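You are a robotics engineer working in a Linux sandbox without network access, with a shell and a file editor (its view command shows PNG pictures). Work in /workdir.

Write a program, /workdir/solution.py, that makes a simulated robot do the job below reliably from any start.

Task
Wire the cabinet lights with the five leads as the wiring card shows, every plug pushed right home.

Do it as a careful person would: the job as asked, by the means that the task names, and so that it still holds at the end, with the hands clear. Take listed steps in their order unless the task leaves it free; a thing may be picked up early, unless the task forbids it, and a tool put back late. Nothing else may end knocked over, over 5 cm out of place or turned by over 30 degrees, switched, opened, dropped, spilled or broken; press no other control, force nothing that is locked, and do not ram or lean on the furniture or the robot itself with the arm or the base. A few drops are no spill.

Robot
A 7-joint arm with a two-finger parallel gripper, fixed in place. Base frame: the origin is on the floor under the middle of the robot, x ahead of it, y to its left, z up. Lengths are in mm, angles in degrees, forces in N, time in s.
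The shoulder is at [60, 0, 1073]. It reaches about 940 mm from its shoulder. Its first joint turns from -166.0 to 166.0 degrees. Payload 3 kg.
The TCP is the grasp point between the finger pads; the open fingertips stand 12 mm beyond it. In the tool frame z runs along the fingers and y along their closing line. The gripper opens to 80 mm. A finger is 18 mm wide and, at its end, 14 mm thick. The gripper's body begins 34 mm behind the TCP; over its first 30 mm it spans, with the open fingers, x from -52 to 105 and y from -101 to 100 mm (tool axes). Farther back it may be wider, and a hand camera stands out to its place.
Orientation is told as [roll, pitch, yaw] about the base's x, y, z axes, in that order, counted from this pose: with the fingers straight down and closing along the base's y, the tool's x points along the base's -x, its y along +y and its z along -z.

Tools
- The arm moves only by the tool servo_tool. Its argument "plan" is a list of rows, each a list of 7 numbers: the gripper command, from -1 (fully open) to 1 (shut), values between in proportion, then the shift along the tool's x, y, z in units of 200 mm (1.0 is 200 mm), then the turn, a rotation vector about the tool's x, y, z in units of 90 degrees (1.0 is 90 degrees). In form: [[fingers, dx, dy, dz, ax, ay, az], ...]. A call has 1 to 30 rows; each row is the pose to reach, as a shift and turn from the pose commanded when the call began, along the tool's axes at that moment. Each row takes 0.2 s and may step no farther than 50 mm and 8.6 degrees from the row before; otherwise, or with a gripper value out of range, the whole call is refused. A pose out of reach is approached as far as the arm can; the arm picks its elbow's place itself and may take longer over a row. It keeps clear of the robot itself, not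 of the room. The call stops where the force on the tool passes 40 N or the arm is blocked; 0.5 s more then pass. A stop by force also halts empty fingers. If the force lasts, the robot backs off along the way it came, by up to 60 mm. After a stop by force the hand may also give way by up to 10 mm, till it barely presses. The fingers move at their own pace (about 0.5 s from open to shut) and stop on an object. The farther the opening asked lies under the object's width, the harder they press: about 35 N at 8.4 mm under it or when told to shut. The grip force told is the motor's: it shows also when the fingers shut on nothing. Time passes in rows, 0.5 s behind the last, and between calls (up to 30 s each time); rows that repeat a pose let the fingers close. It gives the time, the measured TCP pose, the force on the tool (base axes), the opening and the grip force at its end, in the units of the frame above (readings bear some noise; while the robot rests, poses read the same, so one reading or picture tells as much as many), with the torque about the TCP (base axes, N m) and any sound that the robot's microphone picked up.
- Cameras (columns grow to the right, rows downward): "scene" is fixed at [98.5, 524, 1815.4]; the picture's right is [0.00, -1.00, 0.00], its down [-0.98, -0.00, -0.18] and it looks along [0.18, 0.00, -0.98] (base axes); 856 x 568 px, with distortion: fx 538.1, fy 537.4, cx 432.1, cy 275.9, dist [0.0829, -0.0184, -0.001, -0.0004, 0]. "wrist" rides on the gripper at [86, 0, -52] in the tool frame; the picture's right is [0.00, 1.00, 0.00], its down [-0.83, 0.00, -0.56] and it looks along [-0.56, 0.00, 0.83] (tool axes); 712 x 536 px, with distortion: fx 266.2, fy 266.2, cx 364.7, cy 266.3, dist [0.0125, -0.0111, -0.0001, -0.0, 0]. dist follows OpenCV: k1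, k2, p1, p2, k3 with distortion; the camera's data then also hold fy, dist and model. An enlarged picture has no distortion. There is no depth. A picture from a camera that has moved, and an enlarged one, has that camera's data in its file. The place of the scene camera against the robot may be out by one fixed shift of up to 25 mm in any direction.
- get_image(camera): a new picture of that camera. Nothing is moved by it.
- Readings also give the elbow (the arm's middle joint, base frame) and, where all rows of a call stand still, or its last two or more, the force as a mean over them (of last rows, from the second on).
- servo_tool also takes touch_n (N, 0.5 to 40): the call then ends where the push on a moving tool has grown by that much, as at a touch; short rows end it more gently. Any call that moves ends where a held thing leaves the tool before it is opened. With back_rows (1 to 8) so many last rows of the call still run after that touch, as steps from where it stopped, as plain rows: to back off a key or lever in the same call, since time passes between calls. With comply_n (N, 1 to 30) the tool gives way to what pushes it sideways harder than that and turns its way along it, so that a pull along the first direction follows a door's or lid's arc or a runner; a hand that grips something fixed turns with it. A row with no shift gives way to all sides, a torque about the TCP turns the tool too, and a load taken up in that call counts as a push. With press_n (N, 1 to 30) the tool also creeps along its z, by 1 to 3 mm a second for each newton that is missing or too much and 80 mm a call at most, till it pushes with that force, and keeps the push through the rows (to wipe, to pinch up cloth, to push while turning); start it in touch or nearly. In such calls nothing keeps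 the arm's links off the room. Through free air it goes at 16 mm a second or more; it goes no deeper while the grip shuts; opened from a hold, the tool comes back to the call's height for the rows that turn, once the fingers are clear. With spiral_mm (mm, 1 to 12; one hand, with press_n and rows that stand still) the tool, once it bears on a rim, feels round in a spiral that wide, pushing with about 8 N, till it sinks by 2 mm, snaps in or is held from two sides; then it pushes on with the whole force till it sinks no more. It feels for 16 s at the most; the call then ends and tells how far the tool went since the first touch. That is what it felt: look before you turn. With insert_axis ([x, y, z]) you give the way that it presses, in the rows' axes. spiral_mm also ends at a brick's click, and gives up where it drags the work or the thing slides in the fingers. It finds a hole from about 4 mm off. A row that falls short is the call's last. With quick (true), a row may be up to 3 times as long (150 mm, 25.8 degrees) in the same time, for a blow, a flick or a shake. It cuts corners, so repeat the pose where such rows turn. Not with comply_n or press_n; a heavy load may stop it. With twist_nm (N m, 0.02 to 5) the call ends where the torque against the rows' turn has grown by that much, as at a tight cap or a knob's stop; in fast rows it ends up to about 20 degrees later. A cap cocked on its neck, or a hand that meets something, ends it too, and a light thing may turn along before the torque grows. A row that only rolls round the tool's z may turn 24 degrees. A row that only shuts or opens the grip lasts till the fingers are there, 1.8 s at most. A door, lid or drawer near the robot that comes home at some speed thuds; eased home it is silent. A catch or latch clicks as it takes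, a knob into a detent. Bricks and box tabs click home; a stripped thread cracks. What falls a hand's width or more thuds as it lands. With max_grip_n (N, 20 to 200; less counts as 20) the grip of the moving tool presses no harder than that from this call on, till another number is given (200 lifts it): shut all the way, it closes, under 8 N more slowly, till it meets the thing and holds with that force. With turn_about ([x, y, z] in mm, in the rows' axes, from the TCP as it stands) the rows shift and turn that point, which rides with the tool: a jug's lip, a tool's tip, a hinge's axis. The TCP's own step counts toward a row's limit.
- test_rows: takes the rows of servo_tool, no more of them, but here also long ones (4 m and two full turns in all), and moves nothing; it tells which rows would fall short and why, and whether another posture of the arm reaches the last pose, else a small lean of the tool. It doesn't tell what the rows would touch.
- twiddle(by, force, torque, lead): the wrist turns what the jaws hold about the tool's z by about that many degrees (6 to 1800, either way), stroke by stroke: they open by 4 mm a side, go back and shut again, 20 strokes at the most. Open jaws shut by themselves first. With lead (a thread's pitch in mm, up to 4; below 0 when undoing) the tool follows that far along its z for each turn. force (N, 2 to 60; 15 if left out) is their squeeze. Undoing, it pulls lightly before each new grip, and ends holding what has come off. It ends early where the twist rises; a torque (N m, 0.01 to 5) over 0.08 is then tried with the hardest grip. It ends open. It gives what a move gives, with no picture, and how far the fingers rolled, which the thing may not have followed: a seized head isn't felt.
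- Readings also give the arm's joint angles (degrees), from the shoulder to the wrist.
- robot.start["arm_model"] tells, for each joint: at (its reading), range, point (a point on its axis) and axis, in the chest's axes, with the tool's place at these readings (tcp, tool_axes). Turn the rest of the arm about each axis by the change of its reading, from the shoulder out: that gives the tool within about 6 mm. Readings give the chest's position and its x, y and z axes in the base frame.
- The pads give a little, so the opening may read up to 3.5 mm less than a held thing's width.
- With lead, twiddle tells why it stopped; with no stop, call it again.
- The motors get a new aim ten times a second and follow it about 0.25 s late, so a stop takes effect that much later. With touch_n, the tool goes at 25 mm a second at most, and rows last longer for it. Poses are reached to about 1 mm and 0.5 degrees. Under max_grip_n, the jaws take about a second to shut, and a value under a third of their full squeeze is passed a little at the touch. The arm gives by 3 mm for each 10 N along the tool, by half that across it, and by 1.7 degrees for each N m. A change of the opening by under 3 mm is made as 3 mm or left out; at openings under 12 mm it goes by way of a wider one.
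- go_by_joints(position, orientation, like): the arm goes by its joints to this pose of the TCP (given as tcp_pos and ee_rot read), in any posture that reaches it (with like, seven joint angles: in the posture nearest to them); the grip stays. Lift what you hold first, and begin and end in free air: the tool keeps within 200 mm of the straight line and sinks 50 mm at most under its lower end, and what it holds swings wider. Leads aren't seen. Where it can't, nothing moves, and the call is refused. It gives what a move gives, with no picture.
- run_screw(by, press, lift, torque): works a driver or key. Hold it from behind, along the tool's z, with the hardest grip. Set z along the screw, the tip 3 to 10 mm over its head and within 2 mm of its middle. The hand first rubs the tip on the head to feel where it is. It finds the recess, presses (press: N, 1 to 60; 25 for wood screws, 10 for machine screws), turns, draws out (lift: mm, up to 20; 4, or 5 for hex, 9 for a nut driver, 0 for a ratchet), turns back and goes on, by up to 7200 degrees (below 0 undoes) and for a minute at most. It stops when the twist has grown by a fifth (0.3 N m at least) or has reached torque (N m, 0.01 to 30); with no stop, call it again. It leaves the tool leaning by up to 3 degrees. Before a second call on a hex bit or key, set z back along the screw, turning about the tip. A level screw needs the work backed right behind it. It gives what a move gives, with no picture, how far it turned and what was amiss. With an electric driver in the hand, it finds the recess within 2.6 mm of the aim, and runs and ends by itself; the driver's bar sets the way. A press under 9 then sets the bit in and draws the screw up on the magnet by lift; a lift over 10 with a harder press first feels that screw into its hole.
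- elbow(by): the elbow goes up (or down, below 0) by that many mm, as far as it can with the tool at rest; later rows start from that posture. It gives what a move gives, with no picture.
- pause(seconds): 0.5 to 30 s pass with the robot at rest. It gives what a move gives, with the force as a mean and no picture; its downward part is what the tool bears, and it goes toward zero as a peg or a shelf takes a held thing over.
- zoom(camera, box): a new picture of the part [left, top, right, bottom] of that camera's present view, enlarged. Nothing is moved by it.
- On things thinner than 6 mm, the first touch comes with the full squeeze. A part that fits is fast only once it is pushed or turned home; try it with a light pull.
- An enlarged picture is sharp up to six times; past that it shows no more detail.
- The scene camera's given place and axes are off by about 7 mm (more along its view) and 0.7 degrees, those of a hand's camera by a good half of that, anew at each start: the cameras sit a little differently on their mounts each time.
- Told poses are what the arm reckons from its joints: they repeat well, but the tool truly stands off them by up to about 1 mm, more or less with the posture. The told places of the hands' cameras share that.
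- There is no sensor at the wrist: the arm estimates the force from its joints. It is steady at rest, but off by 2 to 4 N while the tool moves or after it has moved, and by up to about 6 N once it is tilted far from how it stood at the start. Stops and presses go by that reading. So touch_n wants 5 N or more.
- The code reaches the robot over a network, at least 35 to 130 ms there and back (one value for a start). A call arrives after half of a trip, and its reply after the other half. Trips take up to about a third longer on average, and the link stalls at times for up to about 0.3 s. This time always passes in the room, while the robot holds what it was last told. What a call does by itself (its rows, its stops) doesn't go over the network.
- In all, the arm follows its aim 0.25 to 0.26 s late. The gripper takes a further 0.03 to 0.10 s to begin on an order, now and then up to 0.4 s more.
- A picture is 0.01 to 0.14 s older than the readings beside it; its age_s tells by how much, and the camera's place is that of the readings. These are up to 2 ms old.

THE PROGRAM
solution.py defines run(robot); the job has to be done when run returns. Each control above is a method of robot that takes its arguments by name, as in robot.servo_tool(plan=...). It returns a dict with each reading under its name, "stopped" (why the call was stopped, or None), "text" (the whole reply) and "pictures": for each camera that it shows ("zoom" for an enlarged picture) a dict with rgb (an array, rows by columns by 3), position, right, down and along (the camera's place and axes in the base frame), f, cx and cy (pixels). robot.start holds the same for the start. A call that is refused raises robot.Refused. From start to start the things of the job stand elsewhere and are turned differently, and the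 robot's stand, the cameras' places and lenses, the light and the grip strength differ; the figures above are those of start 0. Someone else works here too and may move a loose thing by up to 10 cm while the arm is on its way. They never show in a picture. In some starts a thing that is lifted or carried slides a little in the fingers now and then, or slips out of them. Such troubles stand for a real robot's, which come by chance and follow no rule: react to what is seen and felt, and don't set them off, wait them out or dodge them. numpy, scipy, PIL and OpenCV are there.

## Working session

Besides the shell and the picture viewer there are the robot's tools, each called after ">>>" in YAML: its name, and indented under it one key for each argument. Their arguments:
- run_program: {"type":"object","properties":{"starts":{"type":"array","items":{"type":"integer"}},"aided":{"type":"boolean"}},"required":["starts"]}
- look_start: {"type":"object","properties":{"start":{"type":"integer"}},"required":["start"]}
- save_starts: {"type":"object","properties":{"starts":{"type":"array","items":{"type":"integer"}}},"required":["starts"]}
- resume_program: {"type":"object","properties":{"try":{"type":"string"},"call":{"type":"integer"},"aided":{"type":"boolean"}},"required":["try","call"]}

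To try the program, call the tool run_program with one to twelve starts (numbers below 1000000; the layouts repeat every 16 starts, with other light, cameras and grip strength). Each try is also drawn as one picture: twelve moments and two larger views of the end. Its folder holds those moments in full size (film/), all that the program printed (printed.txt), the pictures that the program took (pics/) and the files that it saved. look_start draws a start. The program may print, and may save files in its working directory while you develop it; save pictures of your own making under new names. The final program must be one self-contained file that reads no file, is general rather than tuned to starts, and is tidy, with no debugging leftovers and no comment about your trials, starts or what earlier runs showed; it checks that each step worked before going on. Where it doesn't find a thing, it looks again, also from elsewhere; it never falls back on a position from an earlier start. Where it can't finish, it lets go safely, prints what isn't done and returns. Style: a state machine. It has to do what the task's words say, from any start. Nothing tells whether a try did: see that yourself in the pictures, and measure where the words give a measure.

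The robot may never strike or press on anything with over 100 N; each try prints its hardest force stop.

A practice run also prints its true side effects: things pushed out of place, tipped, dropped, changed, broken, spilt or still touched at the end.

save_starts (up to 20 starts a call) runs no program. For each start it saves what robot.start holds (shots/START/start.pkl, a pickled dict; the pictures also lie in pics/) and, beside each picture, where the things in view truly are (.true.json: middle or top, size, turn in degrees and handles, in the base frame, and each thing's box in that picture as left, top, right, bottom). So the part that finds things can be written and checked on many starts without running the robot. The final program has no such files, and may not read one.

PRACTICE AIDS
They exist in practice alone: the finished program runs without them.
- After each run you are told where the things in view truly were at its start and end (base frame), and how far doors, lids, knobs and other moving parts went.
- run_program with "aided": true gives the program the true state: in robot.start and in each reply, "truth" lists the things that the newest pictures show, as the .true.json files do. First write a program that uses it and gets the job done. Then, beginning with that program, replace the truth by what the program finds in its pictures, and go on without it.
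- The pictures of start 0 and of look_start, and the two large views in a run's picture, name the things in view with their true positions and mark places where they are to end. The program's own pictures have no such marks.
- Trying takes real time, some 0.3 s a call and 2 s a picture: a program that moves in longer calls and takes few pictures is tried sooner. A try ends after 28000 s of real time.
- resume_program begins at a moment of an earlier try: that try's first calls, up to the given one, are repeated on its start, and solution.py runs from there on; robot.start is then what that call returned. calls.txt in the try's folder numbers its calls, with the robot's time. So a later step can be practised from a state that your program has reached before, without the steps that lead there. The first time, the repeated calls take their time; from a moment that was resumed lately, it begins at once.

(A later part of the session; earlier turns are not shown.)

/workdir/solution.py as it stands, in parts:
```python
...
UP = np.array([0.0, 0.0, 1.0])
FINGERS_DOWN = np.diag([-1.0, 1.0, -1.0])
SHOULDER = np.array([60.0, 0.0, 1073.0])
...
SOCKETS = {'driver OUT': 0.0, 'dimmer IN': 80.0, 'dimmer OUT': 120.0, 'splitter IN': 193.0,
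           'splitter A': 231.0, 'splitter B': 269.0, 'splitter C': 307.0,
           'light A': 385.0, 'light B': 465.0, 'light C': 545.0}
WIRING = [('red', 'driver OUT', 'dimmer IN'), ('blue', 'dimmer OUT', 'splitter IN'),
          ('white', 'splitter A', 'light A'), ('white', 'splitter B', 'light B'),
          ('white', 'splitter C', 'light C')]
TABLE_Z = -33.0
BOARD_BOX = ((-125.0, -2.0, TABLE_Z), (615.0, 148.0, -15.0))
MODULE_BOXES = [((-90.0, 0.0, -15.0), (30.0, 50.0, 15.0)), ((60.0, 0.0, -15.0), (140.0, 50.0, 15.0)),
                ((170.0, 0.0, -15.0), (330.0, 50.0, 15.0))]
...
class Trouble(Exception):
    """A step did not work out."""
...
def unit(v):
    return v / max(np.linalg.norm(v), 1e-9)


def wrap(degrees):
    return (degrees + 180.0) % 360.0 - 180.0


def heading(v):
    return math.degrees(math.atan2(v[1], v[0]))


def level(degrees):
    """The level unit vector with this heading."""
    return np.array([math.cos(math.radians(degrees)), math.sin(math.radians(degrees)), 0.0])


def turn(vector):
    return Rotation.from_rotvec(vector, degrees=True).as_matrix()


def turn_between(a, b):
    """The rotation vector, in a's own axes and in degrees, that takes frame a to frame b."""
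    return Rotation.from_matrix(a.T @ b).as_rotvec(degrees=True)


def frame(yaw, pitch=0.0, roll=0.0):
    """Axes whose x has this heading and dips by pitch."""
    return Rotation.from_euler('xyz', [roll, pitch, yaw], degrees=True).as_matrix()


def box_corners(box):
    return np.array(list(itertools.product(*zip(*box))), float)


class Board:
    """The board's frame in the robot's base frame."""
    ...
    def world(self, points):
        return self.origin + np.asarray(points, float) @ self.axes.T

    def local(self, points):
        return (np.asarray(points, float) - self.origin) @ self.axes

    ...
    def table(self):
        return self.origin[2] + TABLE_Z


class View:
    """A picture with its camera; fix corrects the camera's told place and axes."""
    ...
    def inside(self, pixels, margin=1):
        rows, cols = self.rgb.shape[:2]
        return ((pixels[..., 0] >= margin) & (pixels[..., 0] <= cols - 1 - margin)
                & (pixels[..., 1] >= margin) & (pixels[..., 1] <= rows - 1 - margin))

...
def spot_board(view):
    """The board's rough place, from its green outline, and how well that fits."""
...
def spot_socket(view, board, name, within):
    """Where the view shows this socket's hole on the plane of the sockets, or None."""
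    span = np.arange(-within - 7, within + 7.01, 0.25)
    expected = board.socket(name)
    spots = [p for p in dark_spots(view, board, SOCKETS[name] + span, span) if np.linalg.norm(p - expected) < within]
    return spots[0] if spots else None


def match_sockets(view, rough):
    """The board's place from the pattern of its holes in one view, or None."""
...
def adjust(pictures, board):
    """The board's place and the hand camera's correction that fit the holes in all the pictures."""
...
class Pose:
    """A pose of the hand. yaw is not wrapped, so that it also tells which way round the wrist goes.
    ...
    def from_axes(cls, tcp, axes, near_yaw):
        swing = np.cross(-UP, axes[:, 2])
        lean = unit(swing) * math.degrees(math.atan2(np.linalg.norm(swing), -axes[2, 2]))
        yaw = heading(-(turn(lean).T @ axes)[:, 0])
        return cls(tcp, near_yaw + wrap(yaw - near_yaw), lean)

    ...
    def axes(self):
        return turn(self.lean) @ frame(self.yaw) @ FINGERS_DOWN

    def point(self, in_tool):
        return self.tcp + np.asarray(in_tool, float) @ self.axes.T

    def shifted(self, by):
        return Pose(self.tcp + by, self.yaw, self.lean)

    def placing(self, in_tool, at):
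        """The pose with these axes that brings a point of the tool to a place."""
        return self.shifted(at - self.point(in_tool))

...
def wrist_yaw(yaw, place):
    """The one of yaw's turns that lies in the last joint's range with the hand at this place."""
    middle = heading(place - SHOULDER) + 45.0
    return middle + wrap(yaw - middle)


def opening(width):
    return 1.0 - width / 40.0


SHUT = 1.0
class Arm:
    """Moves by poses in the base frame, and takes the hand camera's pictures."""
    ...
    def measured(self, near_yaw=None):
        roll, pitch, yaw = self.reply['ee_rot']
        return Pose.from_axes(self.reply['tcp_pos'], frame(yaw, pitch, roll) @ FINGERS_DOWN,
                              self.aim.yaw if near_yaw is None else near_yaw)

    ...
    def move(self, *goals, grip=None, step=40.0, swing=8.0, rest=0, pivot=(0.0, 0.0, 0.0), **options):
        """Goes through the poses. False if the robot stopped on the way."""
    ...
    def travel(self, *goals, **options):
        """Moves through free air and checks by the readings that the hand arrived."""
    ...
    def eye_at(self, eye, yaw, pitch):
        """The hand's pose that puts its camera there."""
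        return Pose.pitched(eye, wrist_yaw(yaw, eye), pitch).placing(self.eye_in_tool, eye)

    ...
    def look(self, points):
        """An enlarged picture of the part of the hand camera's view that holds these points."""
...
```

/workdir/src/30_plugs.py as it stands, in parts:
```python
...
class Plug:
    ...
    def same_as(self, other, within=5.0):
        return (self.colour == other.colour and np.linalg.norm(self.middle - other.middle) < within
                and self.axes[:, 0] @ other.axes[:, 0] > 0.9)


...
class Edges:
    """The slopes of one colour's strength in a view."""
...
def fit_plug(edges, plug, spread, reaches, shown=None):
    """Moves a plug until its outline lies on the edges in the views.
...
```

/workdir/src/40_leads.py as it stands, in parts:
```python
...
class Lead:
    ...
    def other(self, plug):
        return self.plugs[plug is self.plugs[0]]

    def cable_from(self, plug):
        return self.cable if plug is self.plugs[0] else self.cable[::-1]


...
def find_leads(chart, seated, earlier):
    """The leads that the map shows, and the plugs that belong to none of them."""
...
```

```bash
cd /workdir && cat > src/60_grips.py <<'E'


# -------------------------------------------------------------------------------------- grips

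CARD_BOX = ((-250.0, 150.0, TABLE_Z), (750.0, 400.0, 400.0))
PIN_LENGTH = PIN_TIP[0] - BODY_HALF[0]
FULL_STRETCH = 713.0
PALM = np.array([(x, y, -34.0) for x in np.linspace(-52, 105, 9) for y in np.linspace(-101, 100, 11)])


def stretch(pose):
    """How far the wrist's middle is from the shoulder."""
    fingers = pose.axes[:, 2]
    back = pose.tcp - 207.0 * fingers - SHOULDER
    along = back @ fingers
    return math.hypot(along, np.linalg.norm(back - along * fingers) - 88.0)


def fingers(width):
    """Points on the outside of the fingers, in the tool's frame."""
    return np.array([(x, side * (width / 2 + share * thick), z) for x in (-9.0, 0.0, 9.0) for side in (-1, 1)
                     for share in (0.0, 0.5, 1.0) for z, thick in ((12, 14), (4, 15), (-8, 19), (-20, 23), (-33, 26))])


def box_distance(points, boxes):
    """How far the nearest of the points is from the nearest box; below 0 inside."""
    boxes = np.reshape(boxes, (-1, 2, 3))
    return float(np.maximum(boxes[:, 0] - points[:, None], points[:, None] - boxes[:, 1]).max(2).min())


def seated_plug(board, colour, socket, gap=0.0):
    return Plug(colour, board.world([SOCKETS[socket], -BODY_HALF[0] - gap, 0.0]), frame(board.yaw), 1.0, socket)


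def in_hand(plug, pose):
    """The plug in the tool's frame."""
    return Plug(plug.colour, (plug.middle - pose.tcp) @ pose.axes, pose.axes.T @ plug.axes, plug.score)


def in_room(held, pose):
    return Plug(held.colour, pose.point(held.middle), pose.axes @ held.axes, held.score)


def squared(held):
    """The held plug as the flat pads leave it: midway between them, with two sides along them."""
    pin = unit(held.axes[:, 0] * [1.0, 0.0, 1.0])
    side = np.array([0.0, 1.0, 0.0])
    return Plug(held.colour, held.middle * [1.0, 0.0, 1.0], np.column_stack([pin, side, np.cross(pin, side)]), held.score)


def seating_pose(board, held, hole, depth, roll):
    """The hand's pose that has the held plug in line with a hole, its tip this deep in it."""
    way, upright = board.axes[:, 1], frame(board.yaw) @ FINGERS_DOWN
    pin = upright @ held.axes[:, 0]
    swing = unit(np.cross(pin, way)) * math.degrees(math.acos(np.clip(pin @ way, -1, 1)))
    pose = Pose.from_axes(hole, turn(way * roll) @ turn(swing) @ upright, wrist_yaw(board.yaw, hole))
    return pose.placing(held.point(PIN_TIP), hole + depth * way)


class Room:
    """What is in the hand's way."""

    def __init__(self, board, seated, loose=(), cables=()):
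        self.board, self.loose = board, list(loose)
        self.cables = np.concatenate([np.zeros((0, 3)), *cables])
        self.fixed = [BOARD_BOX, CARD_BOX] + MODULE_BOXES
        self.seated = {name: ((SOCKETS[name] - 7.0, -48.0, TABLE_Z), (SOCKETS[name] + 7.0, 0.0, 7.0)) for name in seated}

    def clearance(self, pose, width, but=None):
        """How far the hand is from the table, the kit and the seated plugs."""
        boxes = self.fixed + [box for name, box in self.seated.items() if name != but]
        tips, palm = (self.board.local(pose.point(points)) for points in (fingers(width), PALM))
        return min(box_distance(tips, boxes), box_distance(palm, boxes) + 2.0, tips[:, 2].min() - TABLE_Z + 1.0,
                   palm[:, 2].min() - TABLE_Z - 12.0)

    def plug_clearance(self, pose, width, but=None):
        """How far the fingers are from the loose plugs."""
        tips = pose.point(fingers(width))
        boxes = [(-BODY_HALF, BODY_HALF), ((TAIL[0], -3.5, -3.5), (PIN_TIP[0], 3.5, 3.5))]
        return min([99.0] + [box_distance((tips - plug.middle) @ plug.axes, boxes) for plug in self.loose
                             if but is None or not plug.same_as(but, 8.0)])

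    def cable_under(self, pose, inner, outer):
        """How many mm of cable lie where the fingers come down and close."""
        x, y, _ = ((self.cables - pose.point([0.0, 0.0, 12.0])) @ pose.axes).T
        return 3.0 * np.count_nonzero((abs(x) < 11.0) & (abs(y) > inner) & (abs(y) < outer))

    def seating_roll(self, held, socket):
        """The least roll about the pin with which the hand can push this plug home, or None."""
        for roll in (0, 6, -6, 12, -12, 18, -18):
            hole = self.board.socket(socket)
            if (stretch(seating_pose(self.board, held, hole, PIN_LENGTH + 8.0, roll)) < FULL_STRETCH - 3.0
                    and self.clearance(seating_pose(self.board, held, hole, PIN_LENGTH - 1.0, roll), 19.0, socket) > 0.5):
                return roll
        return None


class Grip:
    def __init__(self, pose, width, cost):
        self.pose, self.width, self.cost = pose, width, cost


def plug_grip(room, plug, socket=None):
    """The best way to take a lying plug so that it can go into the socket, or None."""
    yaw = wrist_yaw(plug.yaw, plug.middle)
    options = sorted((0.12 * abs(pitch) + 0.35 * abs(roll) + 0.12 * (28 - width) + 0.4 * abs(along + 1) + 0.3 * (above - 9),
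                      pitch, roll, width, along, above)
                     for pitch in (0, 8, -8, 16, -16, 24) for roll in (0, 6, -6, 12, -12) for width in (28, 23, 18.5)
                     for along in (-1, -4, 3) for above in (9, 10.5))
    best, seatable = None, {}
    for cost, pitch, roll, width, along, above in options:
        if best and cost >= best.cost:
            break
        pose = Pose(plug.middle, yaw, (pitch + plug.dip * (abs(plug.dip) > 8)) * level(yaw + 90) + roll * level(yaw))
        pose = pose.placing([0.0, 0.0, above], plug.point([along, 0.0, 0.0]))
        if stretch(pose) > FULL_STRETCH:
            continue
        gap = min(room.clearance(pose, width), room.plug_clearance(pose, width, plug))
        if gap < 1.0:
            continue
        if socket and pitch not in seatable:
            seatable[pitch] = room.seating_roll(squared(in_hand(plug, pose)), socket) is not None
        if seatable.get(pitch, True):
            cost += 0.5 * max(0.0, 3.0 - gap) + 0.05 * room.cable_under(pose, 5.0, width / 2 + 14.0)
            if best is None or cost < best.cost:
                best = Grip(pose, width, cost)
    return best
E
cat > src/70_plan.py <<'E'


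# ------------------------------------------------------------------------------ what comes next

WORK_STRIP = (-215.0, -60.0)  # the board's y between which the table is open


class Step:
    """One plug's way into one socket; via holds places in the board's plane that its tail passes."""

    def __init__(self, lead, plug, socket, via, cost):
        self.lead, self.plug, self.socket, self.via, self.cost = lead, plug, socket, via, cost


def mate(socket):
    return next(b if a == socket else a for _, a, b in WIRING if socket in (a, b))


def hanging_loop(colour, socket):
    """Roughly how a finished lead's cable lies, in the board's plane."""
    ends = sorted(SOCKETS[name] for name in (socket, mate(socket)))
    half = (ends[1] - ends[0]) / 2
    depth = math.sqrt(2 * (CABLE_LENGTH[colour] / math.pi) ** 2 - half ** 2)
    angles = np.linspace(0, np.pi, 30)
    return np.c_[np.mean(ends) + half * np.cos(angles), -36.0 - depth * np.sin(angles)]


def towed(tail, leash, path):
    """The places that a plug's tail passes while the other end of a leash follows the path."""
    track = [np.array(tail, float)]
    for a, b in zip(path, path[1:]):
        for puller in np.linspace(a, b, 8)[1:]:
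            away = np.linalg.norm(puller - track[-1])
            track.append(track[-1] + (puller - track[-1]) * max(0.0, 1 - leash / away))
    return np.array(track)


def nearness(points, others, within):
    """For each of the others, how deep the nearest of the points comes within that distance: 0 to 1."""
    if not len(others):
        return np.zeros(0)
    return np.clip(1 - cKDTree(np.atleast_2d(points)).query(others)[0] / within, 0, 1)


def way_round(start):
    """A place to pass first where the straight way would lead along or over the board."""
    return [np.array([start[0], WORK_STRIP[1] - 20.0])] if start[1] > WORK_STRIP[1] + 20.0 else []


def first_steps(board, room, lead, others, free):
    """The ways to seat the first plug of a lead, with what each risks."""
    length = CABLE_LENGTH[lead.colour]
    plugs = board.local([plug.middle for other in others for plug in other.loose] or np.zeros((0, 3)))[:, :2]
    cables = board.local(np.concatenate([np.zeros((0, 3))] + [other.cable for other in others]))[::3, :2]
    for plug, socket in itertools.product(lead.plugs, free):
        grip = plug_grip(room, plug, socket)
        if grip is None:
            continue
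        partner = lead.other(plug)
        start, tail = (board.local(end.point(TAIL))[:2] for end in (plug, partner))
        goal = np.array([SOCKETS[socket], -60.0])
        rightward = SOCKETS[socket] > SOCKETS[mate(socket)]
        directions = np.unwrap(np.arctan2(*np.diff(lead.cable_from(plug)[:, :2], axis=0).T[::-1]))
        curls_left = directions[-1] > directions[0]
        cost = (grip.cost + 6.0 * np.minimum(2 * nearness(hanging_loop(lead.colour, socket), plugs, 35.0), 1).sum()
                + 3.0 * (curls_left == rightward) + 1.0 * (not rightward))
        stuck = plug_grip(room, partner, mate(socket)) is None
        for via in [[]] + [[np.array([goal[0] + aside, out])] for aside in (-60, 0, 60, 120) for out in (-130, -190)]:
            via = way_round(start) + via
            path = [start] + via + [goal]
            track = towed(tail, 0.85 * length, path)
            end, moved = track[-1], np.linalg.norm(track[-1] - tail)
            risk = 0.004 * np.linalg.norm(np.diff(path, axis=0), axis=1).sum()
            if moved > 25.0:
                end = end + 23.0 * unit(end - path[-2])
                beside = BOARD_BOX[0][0] - 30 < end[0] < BOARD_BOX[1][0] + 30
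                risk += (0.12 * beside * max(0.0, end[1] - WORK_STRIP[1]) + 4.0 * nearness(end, plugs, 55.0).sum()
                         + nearness(end, cables, 30.0).max(initial=0) + 0.7 * nearness(track, plugs, 25.0).sum())
            else:
                risk += 6.0 * stuck
            yield Step(lead, plug, socket, via, cost + risk)


def second_step(board, room, lead):
    """The way to seat a lead's other plug, or None if the fingers can't get at it."""
    plug = lead.loose[0]
    socket = mate(lead.other(plug).socket)
    grip = plug_grip(room, plug, socket)
    return grip and Step(lead, plug, socket, way_round(board.local(plug.point(TAIL))[:2]), grip.cost)
E
cat > src/80_job.py <<'E'


# ---------------------------------------------------------------------------- the state machine

class Job:
    """Each state does one step, checks it and returns the next state."""

    CRUISE = 130.0  # the TCP's height over the table while the hand is empty
    CARRY = 25.0    # a carried plug's height over the sockets
    STAGE = -16.0   # where the pin's tip waits before its hole

    def __init__(self, robot):
        self.robot = robot
        self.arm = Arm(robot)
        self.board = self.chart = self.room = None
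        self.seated = {}
        self.leads, self.strays = [], []
        self.step = self.plug = self.grip = self.held = self.hole = None
        self.roll = self.pushes = self.rounds = 0
        self.sightings = []

    def run(self):
        state = self.find_board
        while state:
            try:
                state = state()
            except (Trouble, self.robot.Refused) as trouble:
                self.trouble = str(trouble)
                state = self.recover

    # ---- moves and looks that several states share

    def must(self, went, what):
        if not went:
            raise Trouble(f"{what}: {self.arm.reply['stopped'] or 'the arm fell short'}")

    def fly(self, goal, grip=None):
        """Takes the empty hand to a pose, over everything on the table."""
        floor = self.board.table + self.CRUISE
        up, over = (within_reach(pose.shifted(max(0.0, floor - pose.tcp[2]) * UP)) for pose in (self.arm.aim, goal))
        goals = [goal] if self.arm.gap(self.arm.aim, goal) < 25 else [up, over, goal]
        return self.arm.travel(*goals, grip=grip, rest=1)

    def look_at(self, middle, half):
        return self.arm.look(middle + box_corners((-np.array(half), half)) @ self.arm.aim.axes.T)

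    def map_of(self, view, middle, half):
        x, y, _ = self.board.local(middle)
        return Map([view], self.board, (x - half, y - half), (x + half, y + half), 0.5)

    # ---- states

    def find_board(self):
        arm = self.arm
        rough, score = spot_board(View(self.robot.start['pictures']['scene']))
        arm.travel(arm.eye_at(rough.world([272, -230, 250]), rough.yaw, 0), rest=1)
        first = arm.look(rough.world(box_corners(((-100, 0, -70), (645, 0, 70)))))
        board = match_sockets(first, rough)
        pictures = [first.picture]
        for x, side, dip, pitch in ((60, 0, 28, -22), (80, -38, 42, -5), (250, 38, 42, -5), (270, 0, 50, 12),
                                    (460, -38, 42, -5), (460, 0, 28, -22), (400, 38, 42, -5)):
            eye = board.world([x, 0, 0]) - 190 * frame(board.yaw + side, dip)[:, 0]
            arm.travel(arm.eye_at(eye, board.yaw + side, pitch), rest=1)
            row = (max(x - 100, -25), 0, -30), (min(x + 100, 570), 0, 30)
            pictures.append(arm.look(board.world(box_corners(row))).picture)
        self.board, arm.fix, miss = adjust(pictures, board)
        return self.survey

    def survey(self):
        board, arm = self.board, self.arm
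        self.rounds += 1
        if self.rounds > 22:
            return None
        self.fly(arm.eye_at(board.world([290, -170, 440]), board.yaw, 18))
        views = [arm.look(board.world(box_corners(((left, -330, TABLE_Z), (right, 70, TABLE_Z)))))
                 for left, right in ((-250, 300), (280, 830))]
        self.chart = Map(views, board, (-250, -310), (800, 80), 1.0)
        self.leads, self.strays = find_leads(self.chart, list(self.seated.values()), self.leads)
        loose = [plug for lead in self.leads for plug in lead.loose] + [plug for plug in self.strays if not plug.socket]
        self.room = Room(board, self.seated, loose, [lead.cable for lead in self.leads])
        return self.choose

    def choose(self):
        if len(self.seated) == len(SOCKETS):
            return None
        begun = [lead for lead in self.leads if len(lead.loose) == 1]
        steps = [step for lead in begun for step in [second_step(self.board, self.room, lead)] if step]
        if not steps:
            for lead in self.leads:
                free = [name for colour, *pair in WIRING for name in pair
                        if colour == lead.colour and not set(pair) & set(self.seated)]
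                if len(lead.loose) == 2:
                    steps += first_steps(self.board, self.room, lead, [other for other in self.leads if other is not lead], free)
        if not steps:
            return None
        self.step = min(steps, key=lambda step: step.cost)
        self.plug = self.step.plug
        return self.approach

    def plan_grip(self):
        self.grip = plug_grip(self.room, self.plug, self.step.socket)
        if self.grip is None:
            raise Trouble('no room for the fingers')

    def approach(self):
        """Looks at the plug from two heights, and comes to rest right over it."""
        self.plan_grip()
        self.fly(within_reach(self.grip.pose.shifted(95 * UP)), opening(self.grip.width))
        view = self.look_at(self.plug.middle, (50, 50, 10))
        others = list(self.seated.values())
        found = [plug for pair in self.map_of(view, self.plug.middle, 65).plugs(self.plug.colour, others, 3)
                 for plug in pair if plug.score > pair[0].score - 0.15 and plug.same_as(self.plug, 14.0)]
        if not found:
            raise Trouble('the plug is not where it was')
        edges = [Edges(view, self.plug.colour, self.plug.middle)]
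        self.plug = fit_plug(edges, found[0], (2, 2, 2, 8, 6, 6), (2.5, 2, 1.5, 1, 0.7))
        self.plan_grip()
        self.must(self.arm.travel(within_reach(self.grip.pose.shifted(40 * UP)), grip=opening(self.grip.width), rest=1), 'hovering')
        edges.append(Edges(self.look_at(self.plug.middle, (32, 22, 10)), self.plug.colour, self.plug.middle))
        self.plug = fit_plug(edges, self.plug, (3, 3, 4, 15, 10, 6), (2.5, 2, 1.5, 1, 0.7))
        if self.plug.score < 0.35:
            raise Trouble('the plug is not where it was')
        return self.pick

    def pick(self):
        arm = self.arm
        self.plan_grip()
        pose = self.grip.pose
        self.must(arm.travel(pose.shifted(-22 * pose.axes[:, 2]), grip=opening(self.grip.width), step=15), 'coming down')
        self.must(arm.move(pose, step=5, rest=1, touch_n=8), 'coming down')
        arm.move(grip=SHUT, rest=1)
        if not 10.5 < arm.width < 14.8:
            raise Trouble(f'the fingers closed to {arm.width} mm')
        self.held = squared(in_hand(self.plug, arm.measured()))
        self.look_at(arm.measured().point(self.held.middle), (30, 14, 12))
        return self.carry

    def carry(self):
        arm, board, step = self.arm, self.board, self.step
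        self.hole, self.pushes = board.socket(step.socket), 0
        self.roll = self.room.seating_roll(self.held, step.socket) or 0
        tail = self.held.point(TAIL)
        stage = seating_pose(board, self.held, self.hole, self.STAGE, self.roll)
        start = board.local(arm.aim.point(tail))
        toward = unit(board.local(step.lead.other(step.plug).point(TAIL))[:2] - start[:2])
        places = np.array([start[:2] + 8 * toward, *step.via, board.local(stage.point(tail))[:2]])
        shares = np.cumsum(np.r_[0, np.linalg.norm(np.diff(places, axis=0), axis=1) + 1])
        poses = [within_reach(arm.aim.toward(stage, share / shares[-1], tail).placing(tail, board.world([*place, self.CARRY])))
                 for place, share in zip(places, shares)]
        self.must(arm.move(*poses, stage, step=20, swing=6, pivot=tail, rest=1, touch_n=12), 'carrying')
        return self.align

    def align(self):
        """Looks how the plug sits in the fingers and where the hole is."""
        arm = self.arm
        here = arm.measured()
        view = self.look_at(here.point(self.held.middle + [-8, 0, 0]), (40, 14, 12))
        self.seen = fit_held(view, self.held, here)
        spot = spot_socket(view, self.board, self.step.socket, 3.0)
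        self.spot = spot
        if spot is not None:
            self.hole = spot
        return self.push

    def depth(self):
        return (self.arm.measured().point(self.held.point(PIN_TIP)) - self.hole) @ self.board.axes[:, 1]

    def push(self):
        arm = self.arm

        def at(depth):
            return seating_pose(self.board, self.held, self.hole, depth, self.roll)

        self.pushes += 1
        self.must(arm.move(at(-3.0), step=6, rest=1, touch_n=8), 'nearing the socket')
        arm.move(at(6.0), step=1.5, touch_n=9)
        self.entered = self.depth()
        if self.entered < 1.5:
            raise Trouble('missed the hole')
        heard = arm.heard
        arm.move(at(PIN_LENGTH + 10.0), step=1.5, touch_n=30)
        self.snapped = 'snap' in heard + arm.heard
        self.pushed = self.depth()
        arm.move(arm.measured().shifted(-(self.pushed - PIN_LENGTH) * self.board.axes[:, 1]), rest=1)
        return self.release

    def release(self):
        arm = self.arm
        arm.move(grip=opening(20.0), rest=1)
        self.must(arm.travel(arm.aim.shifted(-32 * arm.aim.axes[:, 2]), step=12, rest=1), 'leaving the plug')
        home = seated_plug(self.board, self.held.colour, self.step.socket)
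        view = self.look_at(home.middle, (32, 22, 10))
        self.seen = fit_plug([Edges(view, home.colour, home.middle)], home, (4, 0.7, 0.5, 15, 2, 2), (3, 2, 1.5, 1, 0.7))
        self.seated[self.step.socket] = home
        self.held = None
        return self.survey

    def recover(self):
        arm = self.arm
        arm.aim = arm.measured()
        if self.held is not None and arm.width > 8:
            plug = in_room(self.held, arm.aim)
            x, y, z = self.board.local(plug.middle)
            out = arm.aim.shifted(self.board.axes[:, 1] * min(0.0, -80.0 - y))
            arm.move(out, out.shifted((TABLE_Z + 9.0 - z) * UP), step=10, touch_n=8)
        self.held = None
        arm.move(grip=opening(max(22.0, arm.width + 6)), rest=1)
        return self.survey


def run(robot):
    Job(robot).run()
E
cat >> src/60_grips.py <<'E'


def within_reach(pose):
    """The pose, leant outward about its TCP as far as the arm needs to reach it."""
    outward = level(heading(pose.tcp - SHOULDER) - 90.0)
    for lean in range(0, 40, 3):
        leant = Pose(pose.tcp, pose.yaw, pose.lean + lean * outward)
        if stretch(leant) < FULL_STRETCH:
            return leant
    return pose


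def fit_held(view, held, pose):
    """The held plug in the tool's frame as the view shows it, in case it slid."""
    def shown(points):
        return abs(((points - pose.tcp) @ pose.axes)[:, 0]) > 10.5

    expected = in_room(held, pose)
    edges = [Edges(view, held.colour, expected.middle)]
    return in_hand(fit_plug(edges, expected, (3, 0.7, 3, 3, 8, 1.5), (3, 2, 1.5, 1, 0.7), shown), pose)
E
cat > dev/hook.py <<'E'


# ======== development log (not part of the final program)
import pickle, time, traceback
_LOG = open('log.txt', 'w', buffering=1)
def _log(*a): print(*a, file=_LOG)
def _r(v, n=1): return None if v is None else np.round(np.asarray(v, float), n).tolist()
def _pl(job, p): return f"{p.colour[0]}{_r(job.board.local(p.middle))} h{wrap(p.yaw - job.board.yaw + 90):.0f} d{p.dip:.0f} s{p.score:.2f}" + (f" [{p.socket}]" if p.socket else '')
def _hd(p): return f"{_r(p.middle)} tip{_r(p.point(PIN_TIP))} rot{_r(turn_between(FINGERS_DOWN, p.axes), 0)} s{p.score:.2f}"
class _Robot:
    def __init__(self, robot):
        self._r, self.start, self.Refused, self.n, self.clock, self.looks = robot, robot.start, robot.Refused, 0, 0, []
    def __getattr__(self, name):
        def call(**kw):
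            self.n += 1
            r = getattr(self._r, name)(**kw)
            self.clock = r.get('clock', self.clock)
            if r.get('stopped') or r.get('heard'):
                _log(f"      #{self.n} {name} stopped={str(r.get('stopped'))[:90]} heard={r.get('heard')} F={r.get('wrist_force')} w={r.get('gripper_width')}")
            if name in ('zoom', 'get_image'):
                self.looks.append((self.n, r['pictures'], r.get('truth')))
            return r
        return call
def _wrap(name):
    inner = getattr(Job, name)
    def state(self):
        t, rb = time.process_time(), self.robot
        rb.looks = []
        _log(f"#{rb.n} t={rb.clock:.0f} {name}")
        try:
            return inner(self)
        except Exception as e:
            _log('   TROUBLE', repr(e)[:200])
            if not isinstance(e, Trouble): _log(traceback.format_exc())
            raise
        finally:
            try: _after(self, name)
            except Exception: _log(traceback.format_exc())
            if time.process_time() - t > 3: _log(f'   cpu {time.process_time() - t:.1f}')
    state.__name__ = name
    setattr(Job, name, state)
def _dump(job, name, **more):
    strip = lambda p: {k: v for k, v in p.items() if k != 'rgb'}
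    d = dict(name=name, n=job.robot.n, board=(job.board.origin, job.board.yaw), fix=job.arm.fix, seated={k: p.colour for k, p in job.seated.items()},
             pics=[{k: (cv2.imencode('.png', v)[1] if k == 'rgb' else v) for k, v in list(p.values())[0].items()} for n, p, t in job.robot.looks],
             pose=vars(job.arm.measured()), **more)
    pickle.dump(d, open(f'{job.robot.n:04d}_{name}.pkl', 'wb'))
def _after(job, name):
    V = lambda p: p and dict(vars(p))
    if name == 'find_board': _log('   board', _r(job.board.origin), _r(job.board.yaw), 'fix', _r(job.arm.fix))
    if name == 'survey' and job.robot.looks:
        for l in job.leads:
            if l.loose or l.cost > 25: _log(f'   lead c{l.cost:.0f} L{3 * len(l.cable)}', ' | '.join(_pl(job, p) for p in l.plugs))
        for p in job.strays: _log('   STRAY', _pl(job, p))
        _dump(job, name, leads=[([V(p) for p in l.plugs], l.cable, l.cost) for l in job.leads], strays=[V(p) for p in job.strays])
    if name == 'choose' and job.step: _log('   step', _pl(job, job.step.plug), '->', job.step.socket, _r(job.step.via, 0), f'c{job.step.cost:.1f}')
    if name == 'approach':
        _log('   plug', _pl(job, job.plug), job.grip and f'grip w{job.grip.width} yaw{job.grip.pose.yaw:.0f} lean{_r(job.grip.pose.lean, 0)} c{job.grip.cost:.1f}')
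        _dump(job, name, plug=V(job.plug))
    if name == 'pick':
        _log('   width', job.arm.width, 'gap', _r(job.arm.gap(job.arm.aim, job.arm.measured())), job.held and _hd(job.held))
        _dump(job, name, held=V(job.held))
    if name == 'align':
        _log('   width', job.arm.width, 'F', _r(job.arm.force @ job.board.axes), 'seen', _hd(job.seen), 'hole', _r(None if job.spot is None else (job.spot - job.board.socket(job.step.socket)) @ job.board.axes))
        _dump(job, name, held=V(job.held), socket=job.step.socket)
    if name == 'push': _log('   entered', _r(job.entered), 'pushed', _r(getattr(job, 'pushed', None)), getattr(job, 'snapped', None), 'F', _r(job.arm.force @ job.board.axes))
    if name == 'release':
        _log('   seated', _pl(job, job.seen))
        _dump(job, name, plug=V(job.seen), socket=job.step.socket)
for _n in 'find_board survey choose approach pick carry align push release recover'.split(): _wrap(_n)
def run(robot):
    t = time.time()
    job = Job(_Robot(robot))
    job.run()
    print('seated', len(job.seated), 'rounds', job.rounds, 'clock', round(job.robot.clock), 'real', round(time.time() - t))
E
cat > build.sh <<'E'
#!/bin/sh
cd /workdir && cat src/[1-8]*.py > solution.py && if [ "$1" != final ]; then cat dev/hook.py >> solution.py; fi && python -c "import ast;ast.parse(open('solution.py').read())"
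E
chmod +x build.sh && ./build.sh && cd dev && cat > t9.py <<'E'
from lib import *
for d in sorted(glob.glob('/workdir/runs/008*')):
    s=pickle.load(open(d+'/survey.pkl','rb')); b=Board(s['origin'],s['yaw'])
    ch=Map([View(p,s['fix']) for p in s['pics']],b,(-250,-310),(800,80),1.0)
    leads,strays=find_leads(ch,[],[])
    t=time.time()
    room=Room(b,{},[p for l in leads for p in l.loose],[l.cable for l in leads])
    print(d)
    for lead in leads:
        free=[n for c,*pair in WIRING for n in pair if c==lead.colour]
        st=sorted(first_steps(b,room,lead,[o for o in leads if o is not lead],free),key=lambda s:s.cost)
        g=[plug_grip(room,p) for p in lead.plugs]
        print('  ',lead.colour,[x and (x.width,x.pose.lean.round().tolist(),round(x.cost,1)) for x in g],[(b.local(s.plug.middle)[:2].round().tolist(),s.socket,np.round(s.via).tolist(),round(s.cost,1)) for s in st[:1]])
    print(time.time()-t)
E
python t9.py
```

```text
/workdir/runs/008_start13
   red [(28, [0.0, 0.0, 0.0], np.float64(0.0)), (28, [0.0, 0.0, 0.0], np.float64(0.0))] [([-125.0, -124.0], 'dimmer IN', [[20.0, -130.0]], np.float64(13.1))]
   blue [(28, [0.0, 0.0, 0.0], np.float64(1.2)), (28, [0.0, 0.0, 0.0], np.float64(0.0))] [([14.0, -43.0], 'dimmer OUT', [], np.float64(8.5))]
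   white [(28, [0.0, 0.0, 0.0], np.float64(0.0)), (28, [0.0, 0.0, 0.0], np.float64(0.7))] [([391.0, -150.0], 'light B', [], np.float64(0.5))]
   white [(28, [0.0, 0.0, 0.0], np.float64(0.0)), (28, [0.0, 0.0, 0.0], np.float64(0.7))] [([213.0, -95.0], 'light A', [], np.float64(0.8))]
   white [(23, [5.0, -11.0, 0.0], np.float64(6.2)), None] [([654.0, -6.0], 'splitter A', [[632.0, -80.0], [231.0, -190.0]], np.float64(13.5))]
0.9975535869598389
/workdir/runs/008_start14
   red [(28, [0.0, 0.0, 0.0], np.float64(0.0)), (28, [0.0, 0.0, 0.0], np.float64(0.0))] [([-77.0, -153.0], 'dimmer IN', [[80.0, -190.0]], np.float64(8.6))]
   blue [(28, [0.0, 0.0, 0.0], np.float64(0.0)), (28, [0.0, 0.0, 0.0], np.float64(0.0))] [([-10.0, -107.0], 'splitter IN', [[193.0, -130.0]], np.float64(1.2))]
   white [(28, [0.0, 0.0, 0.0], np.float64(0.0)), (28, [0.0, 0.0, 0.0], np.float64(1.2))] [([427.0, -153.0], 'light B', [], np.float64(0.6))]
   white [(28, [0.0, 0.0, 0.0], np.float64(0.0)), (28, [0.0, 0.0, 0.0], np.float64(0.0))] [([243.0, -135.0], 'light A', [], np.float64(0.7))]
   white [(28, [0.0, 0.0, 0.0], np.float64(0.7)), (28, [0.0, 0.0, 0.0], np.float64(0.0))] [([524.0, -157.0], 'light C', [], np.float64(5.6))]
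0.33974504470825195
/workdir/runs/008_start7
   red [(28, [0.0, 0.0, 0.0], np.float64(0.0)), (28, [0.0, 0.0, 0.0], np.float64(0.0))] [([-91.0, -155.0], 'dimmer IN', [], np.float64(0.9))]
   blue [(28, [0.0, 0.0, 0.0], np.float64(0.0)), (28, [0.0, 0.0, 0.0], np.float64(0.0))] [([103.0, -229.0], 'splitter IN', [], np.float64(12.8))]
   white [(28, [0.0, 0.0, 0.0], np.float64(0.0)), (28, [0.0, 0.0, 0.0], np.float64(0.0))] [([613.0, -198.0], 'light A', [], np.float64(1.0))]
   white [(28, [0.0, 0.0, 0.0], np.float64(0.0)), (28, [0.0, 0.0, 0.0], np.float64(0.7))] [([411.0, -157.0], 'light A', [], np.float64(0.4))]
   white [(28, [0.0, 0.0, 0.0], np.float64(0.0)), (28, [0.0, 0.0, 0.0], np.float64(0.0))] [([163.0, -97.0], 'light A', [], np.float64(1.0))]
0.2721588611602783
/workdir/runs/008_start8
   red [(28, [0.0, 0.0, 0.0], np.float64(0.0)), (28, [0.0, 0.0, 0.0], np.float64(0.0))] [([-100.0, -183.0], 'dimmer IN', [], np.float64(0.9))]
   blue [(28, [0.0, 0.0, 0.0], np.float64(0.0)), (28, [0.0, 0.0, 0.0], np.float64(1.2))] [([145.0, -193.0], 'splitter IN', [], np.float64(0.6))]
   white [(28, [0.0, 0.0, 0.0], np.float64(0.0)), (28, [0.0, 0.0, 0.0], np.float64(0.7))] [([463.0, -130.0], 'light B', [], np.float64(0.3))]
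   white [(28, [0.0, 0.0, 0.0], np.float64(0.0)), (28, [0.0, 0.0, 0.0], np.float64(0.7))] [([698.0, -28.0], 'light B', [[678.0, -80.0]], np.float64(6.4))]
   white [(28, [0.0, 0.0, 0.0], np.float64(0.0)), (28, [0.0, 0.0, 0.0], np.float64(0.0))] [([225.0, -136.0], 'light A', [], np.float64(0.8))]
0.3080883026123047
```

>>> run_program:
  starts: [0,14,8]

```text
start 0: the program ran to its end; ended at 547 s after 305 calls; force stops 0; side effects: none; picture: runs/009_start0/film.png
truly, at the start (base frame, mm): red lead middle [67.0, 750.0, 743.0]; red plug middle [135.0, 739.0, 747.0], turned -124.0 degrees; red plug middle [103.0, 691.0, 747.0], turned -124.0 degrees; blue lead middle [169.0, 633.0, 743.0]; blue plug middle [238.0, 624.0, 747.0], turned -122.0 degrees; blue plug middle [207.0, 575.0, 747.0], turned -122.0 degrees; white lead middle [270.0, 565.0, 743.0]; white plug middle [344.0, 541.0, 747.0], turned -108.0 degrees; white plug middle [327.0, 486.0, 747.0], turned -108.0 degrees; white lead middle [353.0, 415.0, 743.0]; white plug middle [394.0, 327.0, 747.0], turned -164.0 degrees; white plug middle [338.0, 311.0, 747.0], turned -164.0 degrees; white lead middle [630.0, 201.0, 743.0]; white plug middle [703.0, 130.0, 747.0], turned -151.0 degrees; white plug middle [653.0, 102.0, 747.0], turned -151.0 degrees
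truly, at the end (base frame, mm): red lead middle [249.0, 607.0, 766.0]; red plug middle [263.0, 680.0, 773.0], turned -45.0 degrees; red plug middle [319.0, 623.0, 773.0], turned -45.0 degrees; blue lead middle [329.0, 525.0, 768.0]; blue plug middle [348.0, 595.0, 773.0], turned -45.0 degrees; blue plug middle [399.0, 543.0, 773.0], turned -45.0 degrees; white lead middle [462.0, 369.0, 755.0]; white plug middle [453.0, 490.0, 773.0], turned -45.0 degrees; white plug middle [591.0, 351.0, 773.0], turned -45.0 degrees; white lead middle [452.0, 452.0, 758.0]; white plug middle [426.0, 517.0, 773.0], turned -45.0 degrees; white plug middle [535.0, 408.0, 773.0], turned -46.0 degrees; white lead middle [528.0, 358.0, 764.0]; white plug middle [480.0, 463.0, 773.0], turned -45.0 degrees; white plug middle [648.0, 295.0, 773.0], turned -46.0 degrees
seated 10 rounds 16 clock 547 real 589

start 14: the program ran to its end; ended at 640 s after 360 calls; force stops 0; side effects: none; picture: runs/009_start14/film.png
truly, at the start (base frame, mm): red lead middle [65.0, 617.0, 743.0]; red plug middle [134.0, 617.0, 747.0], turned -115.0 degrees; red plug middle [109.0, 565.0, 747.0], turned -115.0 degrees; blue lead middle [182.0, 619.0, 743.0]; blue plug middle [240.0, 580.0, 747.0], turned -150.0 degrees; blue plug middle [190.0, 550.0, 747.0], turned -149.0 degrees; white lead middle [295.0, 437.0, 743.0]; white plug middle [387.0, 393.0, 747.0], turned -132.0 degrees; white plug middle [348.0, 351.0, 747.0], turned -132.0 degrees; white lead middle [434.0, 305.0, 743.0]; white plug middle [513.0, 240.0, 747.0], turned -146.0 degrees; white plug middle [465.0, 208.0, 747.0], turned -146.0 degrees; white lead middle [554.0, 239.0, 743.0]; white plug middle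 [588.0, 146.0, 747.0], turned -171.0 degrees; white plug middle [530.0, 137.0, 747.0], turned -171.0 degrees
truly, at the end (base frame, mm): red lead middle [248.0, 538.0, 768.0]; red plug middle [263.0, 609.0, 773.0], turned -45.0 degrees; red plug middle [319.0, 553.0, 773.0], turned -45.0 degrees; blue lead middle [330.0, 454.0, 767.0]; blue plug middle [348.0, 524.0, 773.0], turned -45.0 degrees; blue plug middle [399.0, 473.0, 773.0], turned -45.0 degrees; white lead middle [417.0, 327.0, 756.0]; white plug middle [426.0, 446.0, 773.0], turned -45.0 degrees; white plug middle [535.0, 337.0, 773.0], turned -45.0 degrees; white lead middle [466.0, 314.0, 760.0]; white plug middle [453.0, 419.0, 773.0], turned -45.0 degrees; white plug middle [591.0, 281.0, 773.0], turned -46.0 degrees; white lead middle [523.0, 280.0, 770.0]; white plug middle [480.0, 392.0, 773.0], turned -45.0 degrees; white plug middle [648.0, 224.0, 773.0], turned -45.0 degrees
seated 10 rounds 19 clock 639 real 674

start 8: the program ran to its end; ended at 363 s after 195 calls; force stops 0; side effects: none; picture: runs/009_start8/film.png
truly, at the start (base frame, mm): red lead middle [88.0, 662.0, 743.0]; red plug middle [151.0, 633.0, 747.0], turned -139.0 degrees; red plug middle [107.0, 595.0, 747.0], turned -139.0 degrees; blue lead middle [247.0, 479.0, 743.0]; blue plug middle [314.0, 457.0, 747.0], turned -133.0 degrees; blue plug middle [274.0, 415.0, 747.0], turned -133.0 degrees; white lead middle [335.0, 496.0, 743.0]; white plug middle [414.0, 435.0, 747.0], turned -141.0 degrees; white plug middle [369.0, 398.0, 747.0], turned -141.0 degrees; white lead middle [452.0, 283.0, 743.0]; white plug middle [554.0, 290.0, 747.0], turned -103.0 degrees; white plug middle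 [541.0, 233.0, 747.0], turned -103.0 degrees; white lead middle [691.0, 190.0, 743.0]; white plug middle [793.0, 197.0, 747.0], turned -103.0 degrees; white plug middle [780.0, 141.0, 747.0], turned -103.0 degrees
truly, at the end (base frame, mm): red lead middle [283.0, 573.0, 768.0]; red plug middle [298.0, 645.0, 773.0], turned -45.0 degrees; red plug middle [355.0, 588.0, 773.0], turned -45.0 degrees; blue lead middle [437.0, 342.0, 765.0]; blue plug middle [401.0, 384.0, 749.0], turned -59.0 degrees; blue plug middle [409.0, 400.0, 753.0], turned 121.0 degrees; white lead middle [448.0, 374.0, 753.0]; white plug middle [493.0, 439.0, 747.0], turned -83.0 degrees; white plug middle [570.0, 372.0, 773.0], turned -45.0 degrees; white lead middle [498.0, 326.0, 756.0]; white plug middle [488.0, 454.0, 773.0], turned -45.0 degrees; white plug middle [627.0, 316.0, 773.0], turned -45.0 degrees; white lead middle [568.0, 313.0, 768.0]; white plug middle [515.0, 427.0, 773.0], turned -45.0 degrees; white plug middle [683.0, 259.0, 773.0], turned -46.0 degrees
seated 7 rounds 10 clock 362 real 375
```

```bash
cd /workdir && grep -v "^   lead" runs/009_start0/log.txt | cut -c1-210 | head -60; grep -h "TROUBLE\|STRAY\|cpu" runs/009*/log.txt | cut -c1-200 | sort | uniq -c | sort -rn | head -30
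```

```text
#0 t=0 find_board
   board [273.2, 688.7, 773.0] 45.0 fix [-0.9, -2.3, -0.1, 0.1, 0.2, 0.0]
   cpu 4.5
#16 t=24 survey
   cpu 3.7
#19 t=28 choose
   step w[683.8, -145.3, -26.0] h-15 d0 s0.87 -> light C [] c0.6
#19 t=28 approach
   plug w[684.6, -145.8, -25.7] h-16 d0 s1.00 grip w28 yaw-61 lean[0.0, 0.0, 0.0] c0.0
#23 t=39 pick
   width 12.9 gap 1.2 [-0.6, 0.0, 10.0] tip[-23.6, 0.0, 10.1] rot[0.0, 0.0, 0.0] s1.00
#27 t=43 carry
#28 t=54 align
   width 12.9 F [0.2, -0.5, 0.7] seen [0.0, -1.0, 9.5] tip[-23.0, -1.1, 9.7] rot[-0.0, 1.0, -0.0] s0.98 hole [0.1, 0.0, 0.1]
#29 t=54 push
      #32 servo_tool stopped=stopped in row 10: the force on the tool changed by as much as was asked; the commanded po heard=snap F=[-6.2, -2.2, 1.5] w=12.9
   entered 5.0 pushed 10.7 True F [-0.8, -2.0, -2.1]
#33 t=61 release
   seated w[545.0, -12.9, 0.4] h90 d0 s1.00 [light C]
#36 t=64 survey
   cpu 3.3
#39 t=67 choose
   step w[638.3, -92.9, -26.0] h4 d0 s0.88 -> splitter C [] c0.0
#39 t=67 approach
   plug w[637.1, -93.5, -25.0] h4 d1 s0.99 grip w28 yaw-41 lean[0.0, 0.0, 0.0] c0.0
#43 t=77 pick
   width 12.9 gap 1.4 [-0.5, -0.0, 9.8] tip[-23.5, 0.0, 10.3] rot[0.0, 1.0, 0.0] s0.99
#47 t=81 carry
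#48 t=98 align
   width 12.9 F [1.6, 0.4, 1.3] seen [0.6, -1.1, 10.1] tip[-22.4, -1.1, 10.6] rot[-0.0, 1.0, -0.0] s0.78 hole [-0.1, -0.0, -0.0]
#49 t=98 push
      #51 servo_tool stopped=stopped in row 7: the force on the tool changed by as much as was asked; the commanded pos heard=None F=[-2.5, -0.3, 1.4] w=12.9
      #52 servo_tool stopped=None heard=snap F=[-20.9, -18.5, 8.5] w=12.9
   entered 4.1 pushed 11.0 True F [-2.1, 0.8, 0.3]
#53 t=106 release
   seated w[306.9, -12.7, 0.2] h90 d0 s0.99 [splitter C]
#56 t=108 survey
   cpu 3.5
#59 t=111 choose
   step w[314.8, -221.5, -26.0] h-30 d0 s0.93 -> light A [] c0.7
#59 t=111 approach
   plug w[314.3, -220.7, -25.4] h-29 d1 s1.00 grip w28 yaw-74 lean[0.0, 0.0, 0.0] c0.0
#63 t=122 pick
   width 12.9 gap 0.7 [-0.5, -0.0, 8.9] tip[-23.5, 0.0, 9.2] rot[0.0, 1.0, 0.0] s1.00
#67 t=126 carry
#68 t=138 align
   width 12.9 F [-0.4, -0.1, 2.0] seen [-0.6, -0.8, 9.2] tip[-23.5, -1.1, 10.5] rot[0.0, 3.0, -1.0] s0.69 hole [-0.2, 0.0, -0.4]
#69 t=138 push
      #71 servo_tool stopped=stopped in row 5: the force on the tool changed by as much as was asked; the commanded pos heard=None F=[0.2, 0.0, 0.6] w=12.9
   TROUBLE Trouble('missed the hole')
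   entered 0.4 pushed 11.0 True F [0.1, 0.1, 0.6]
#71 t=141 recover
#73 t=146 survey
   cpu 3.2
#76 t=149 choose
   step w[388.0, -79.0, -26.0] h67 d-0 s0.90 -> light A [] c0.2
#76 t=149 approach
   plug w[387.3, -79.5, -25.0] h68 d2 s0.95 grip w28 yaw23 lean[0.0, 0.0, 0.0] c0.0
#80 t=157 pick
   width 13.3 gap 1.3 [-0.3, 0.0, 8.9] tip[-23.2, 0.0, 9.8] rot[0.0, 2.0, 0.0] s0.95
     15    TROUBLE Trouble('missed the hole')
      3    cpu 4.5
      3    cpu 3.7
      3    cpu 3.4
      3    cpu 3.2
      2    cpu 3.6
      1    cpu 3.5
      1    cpu 3.3
      1    cpu 3.0
```

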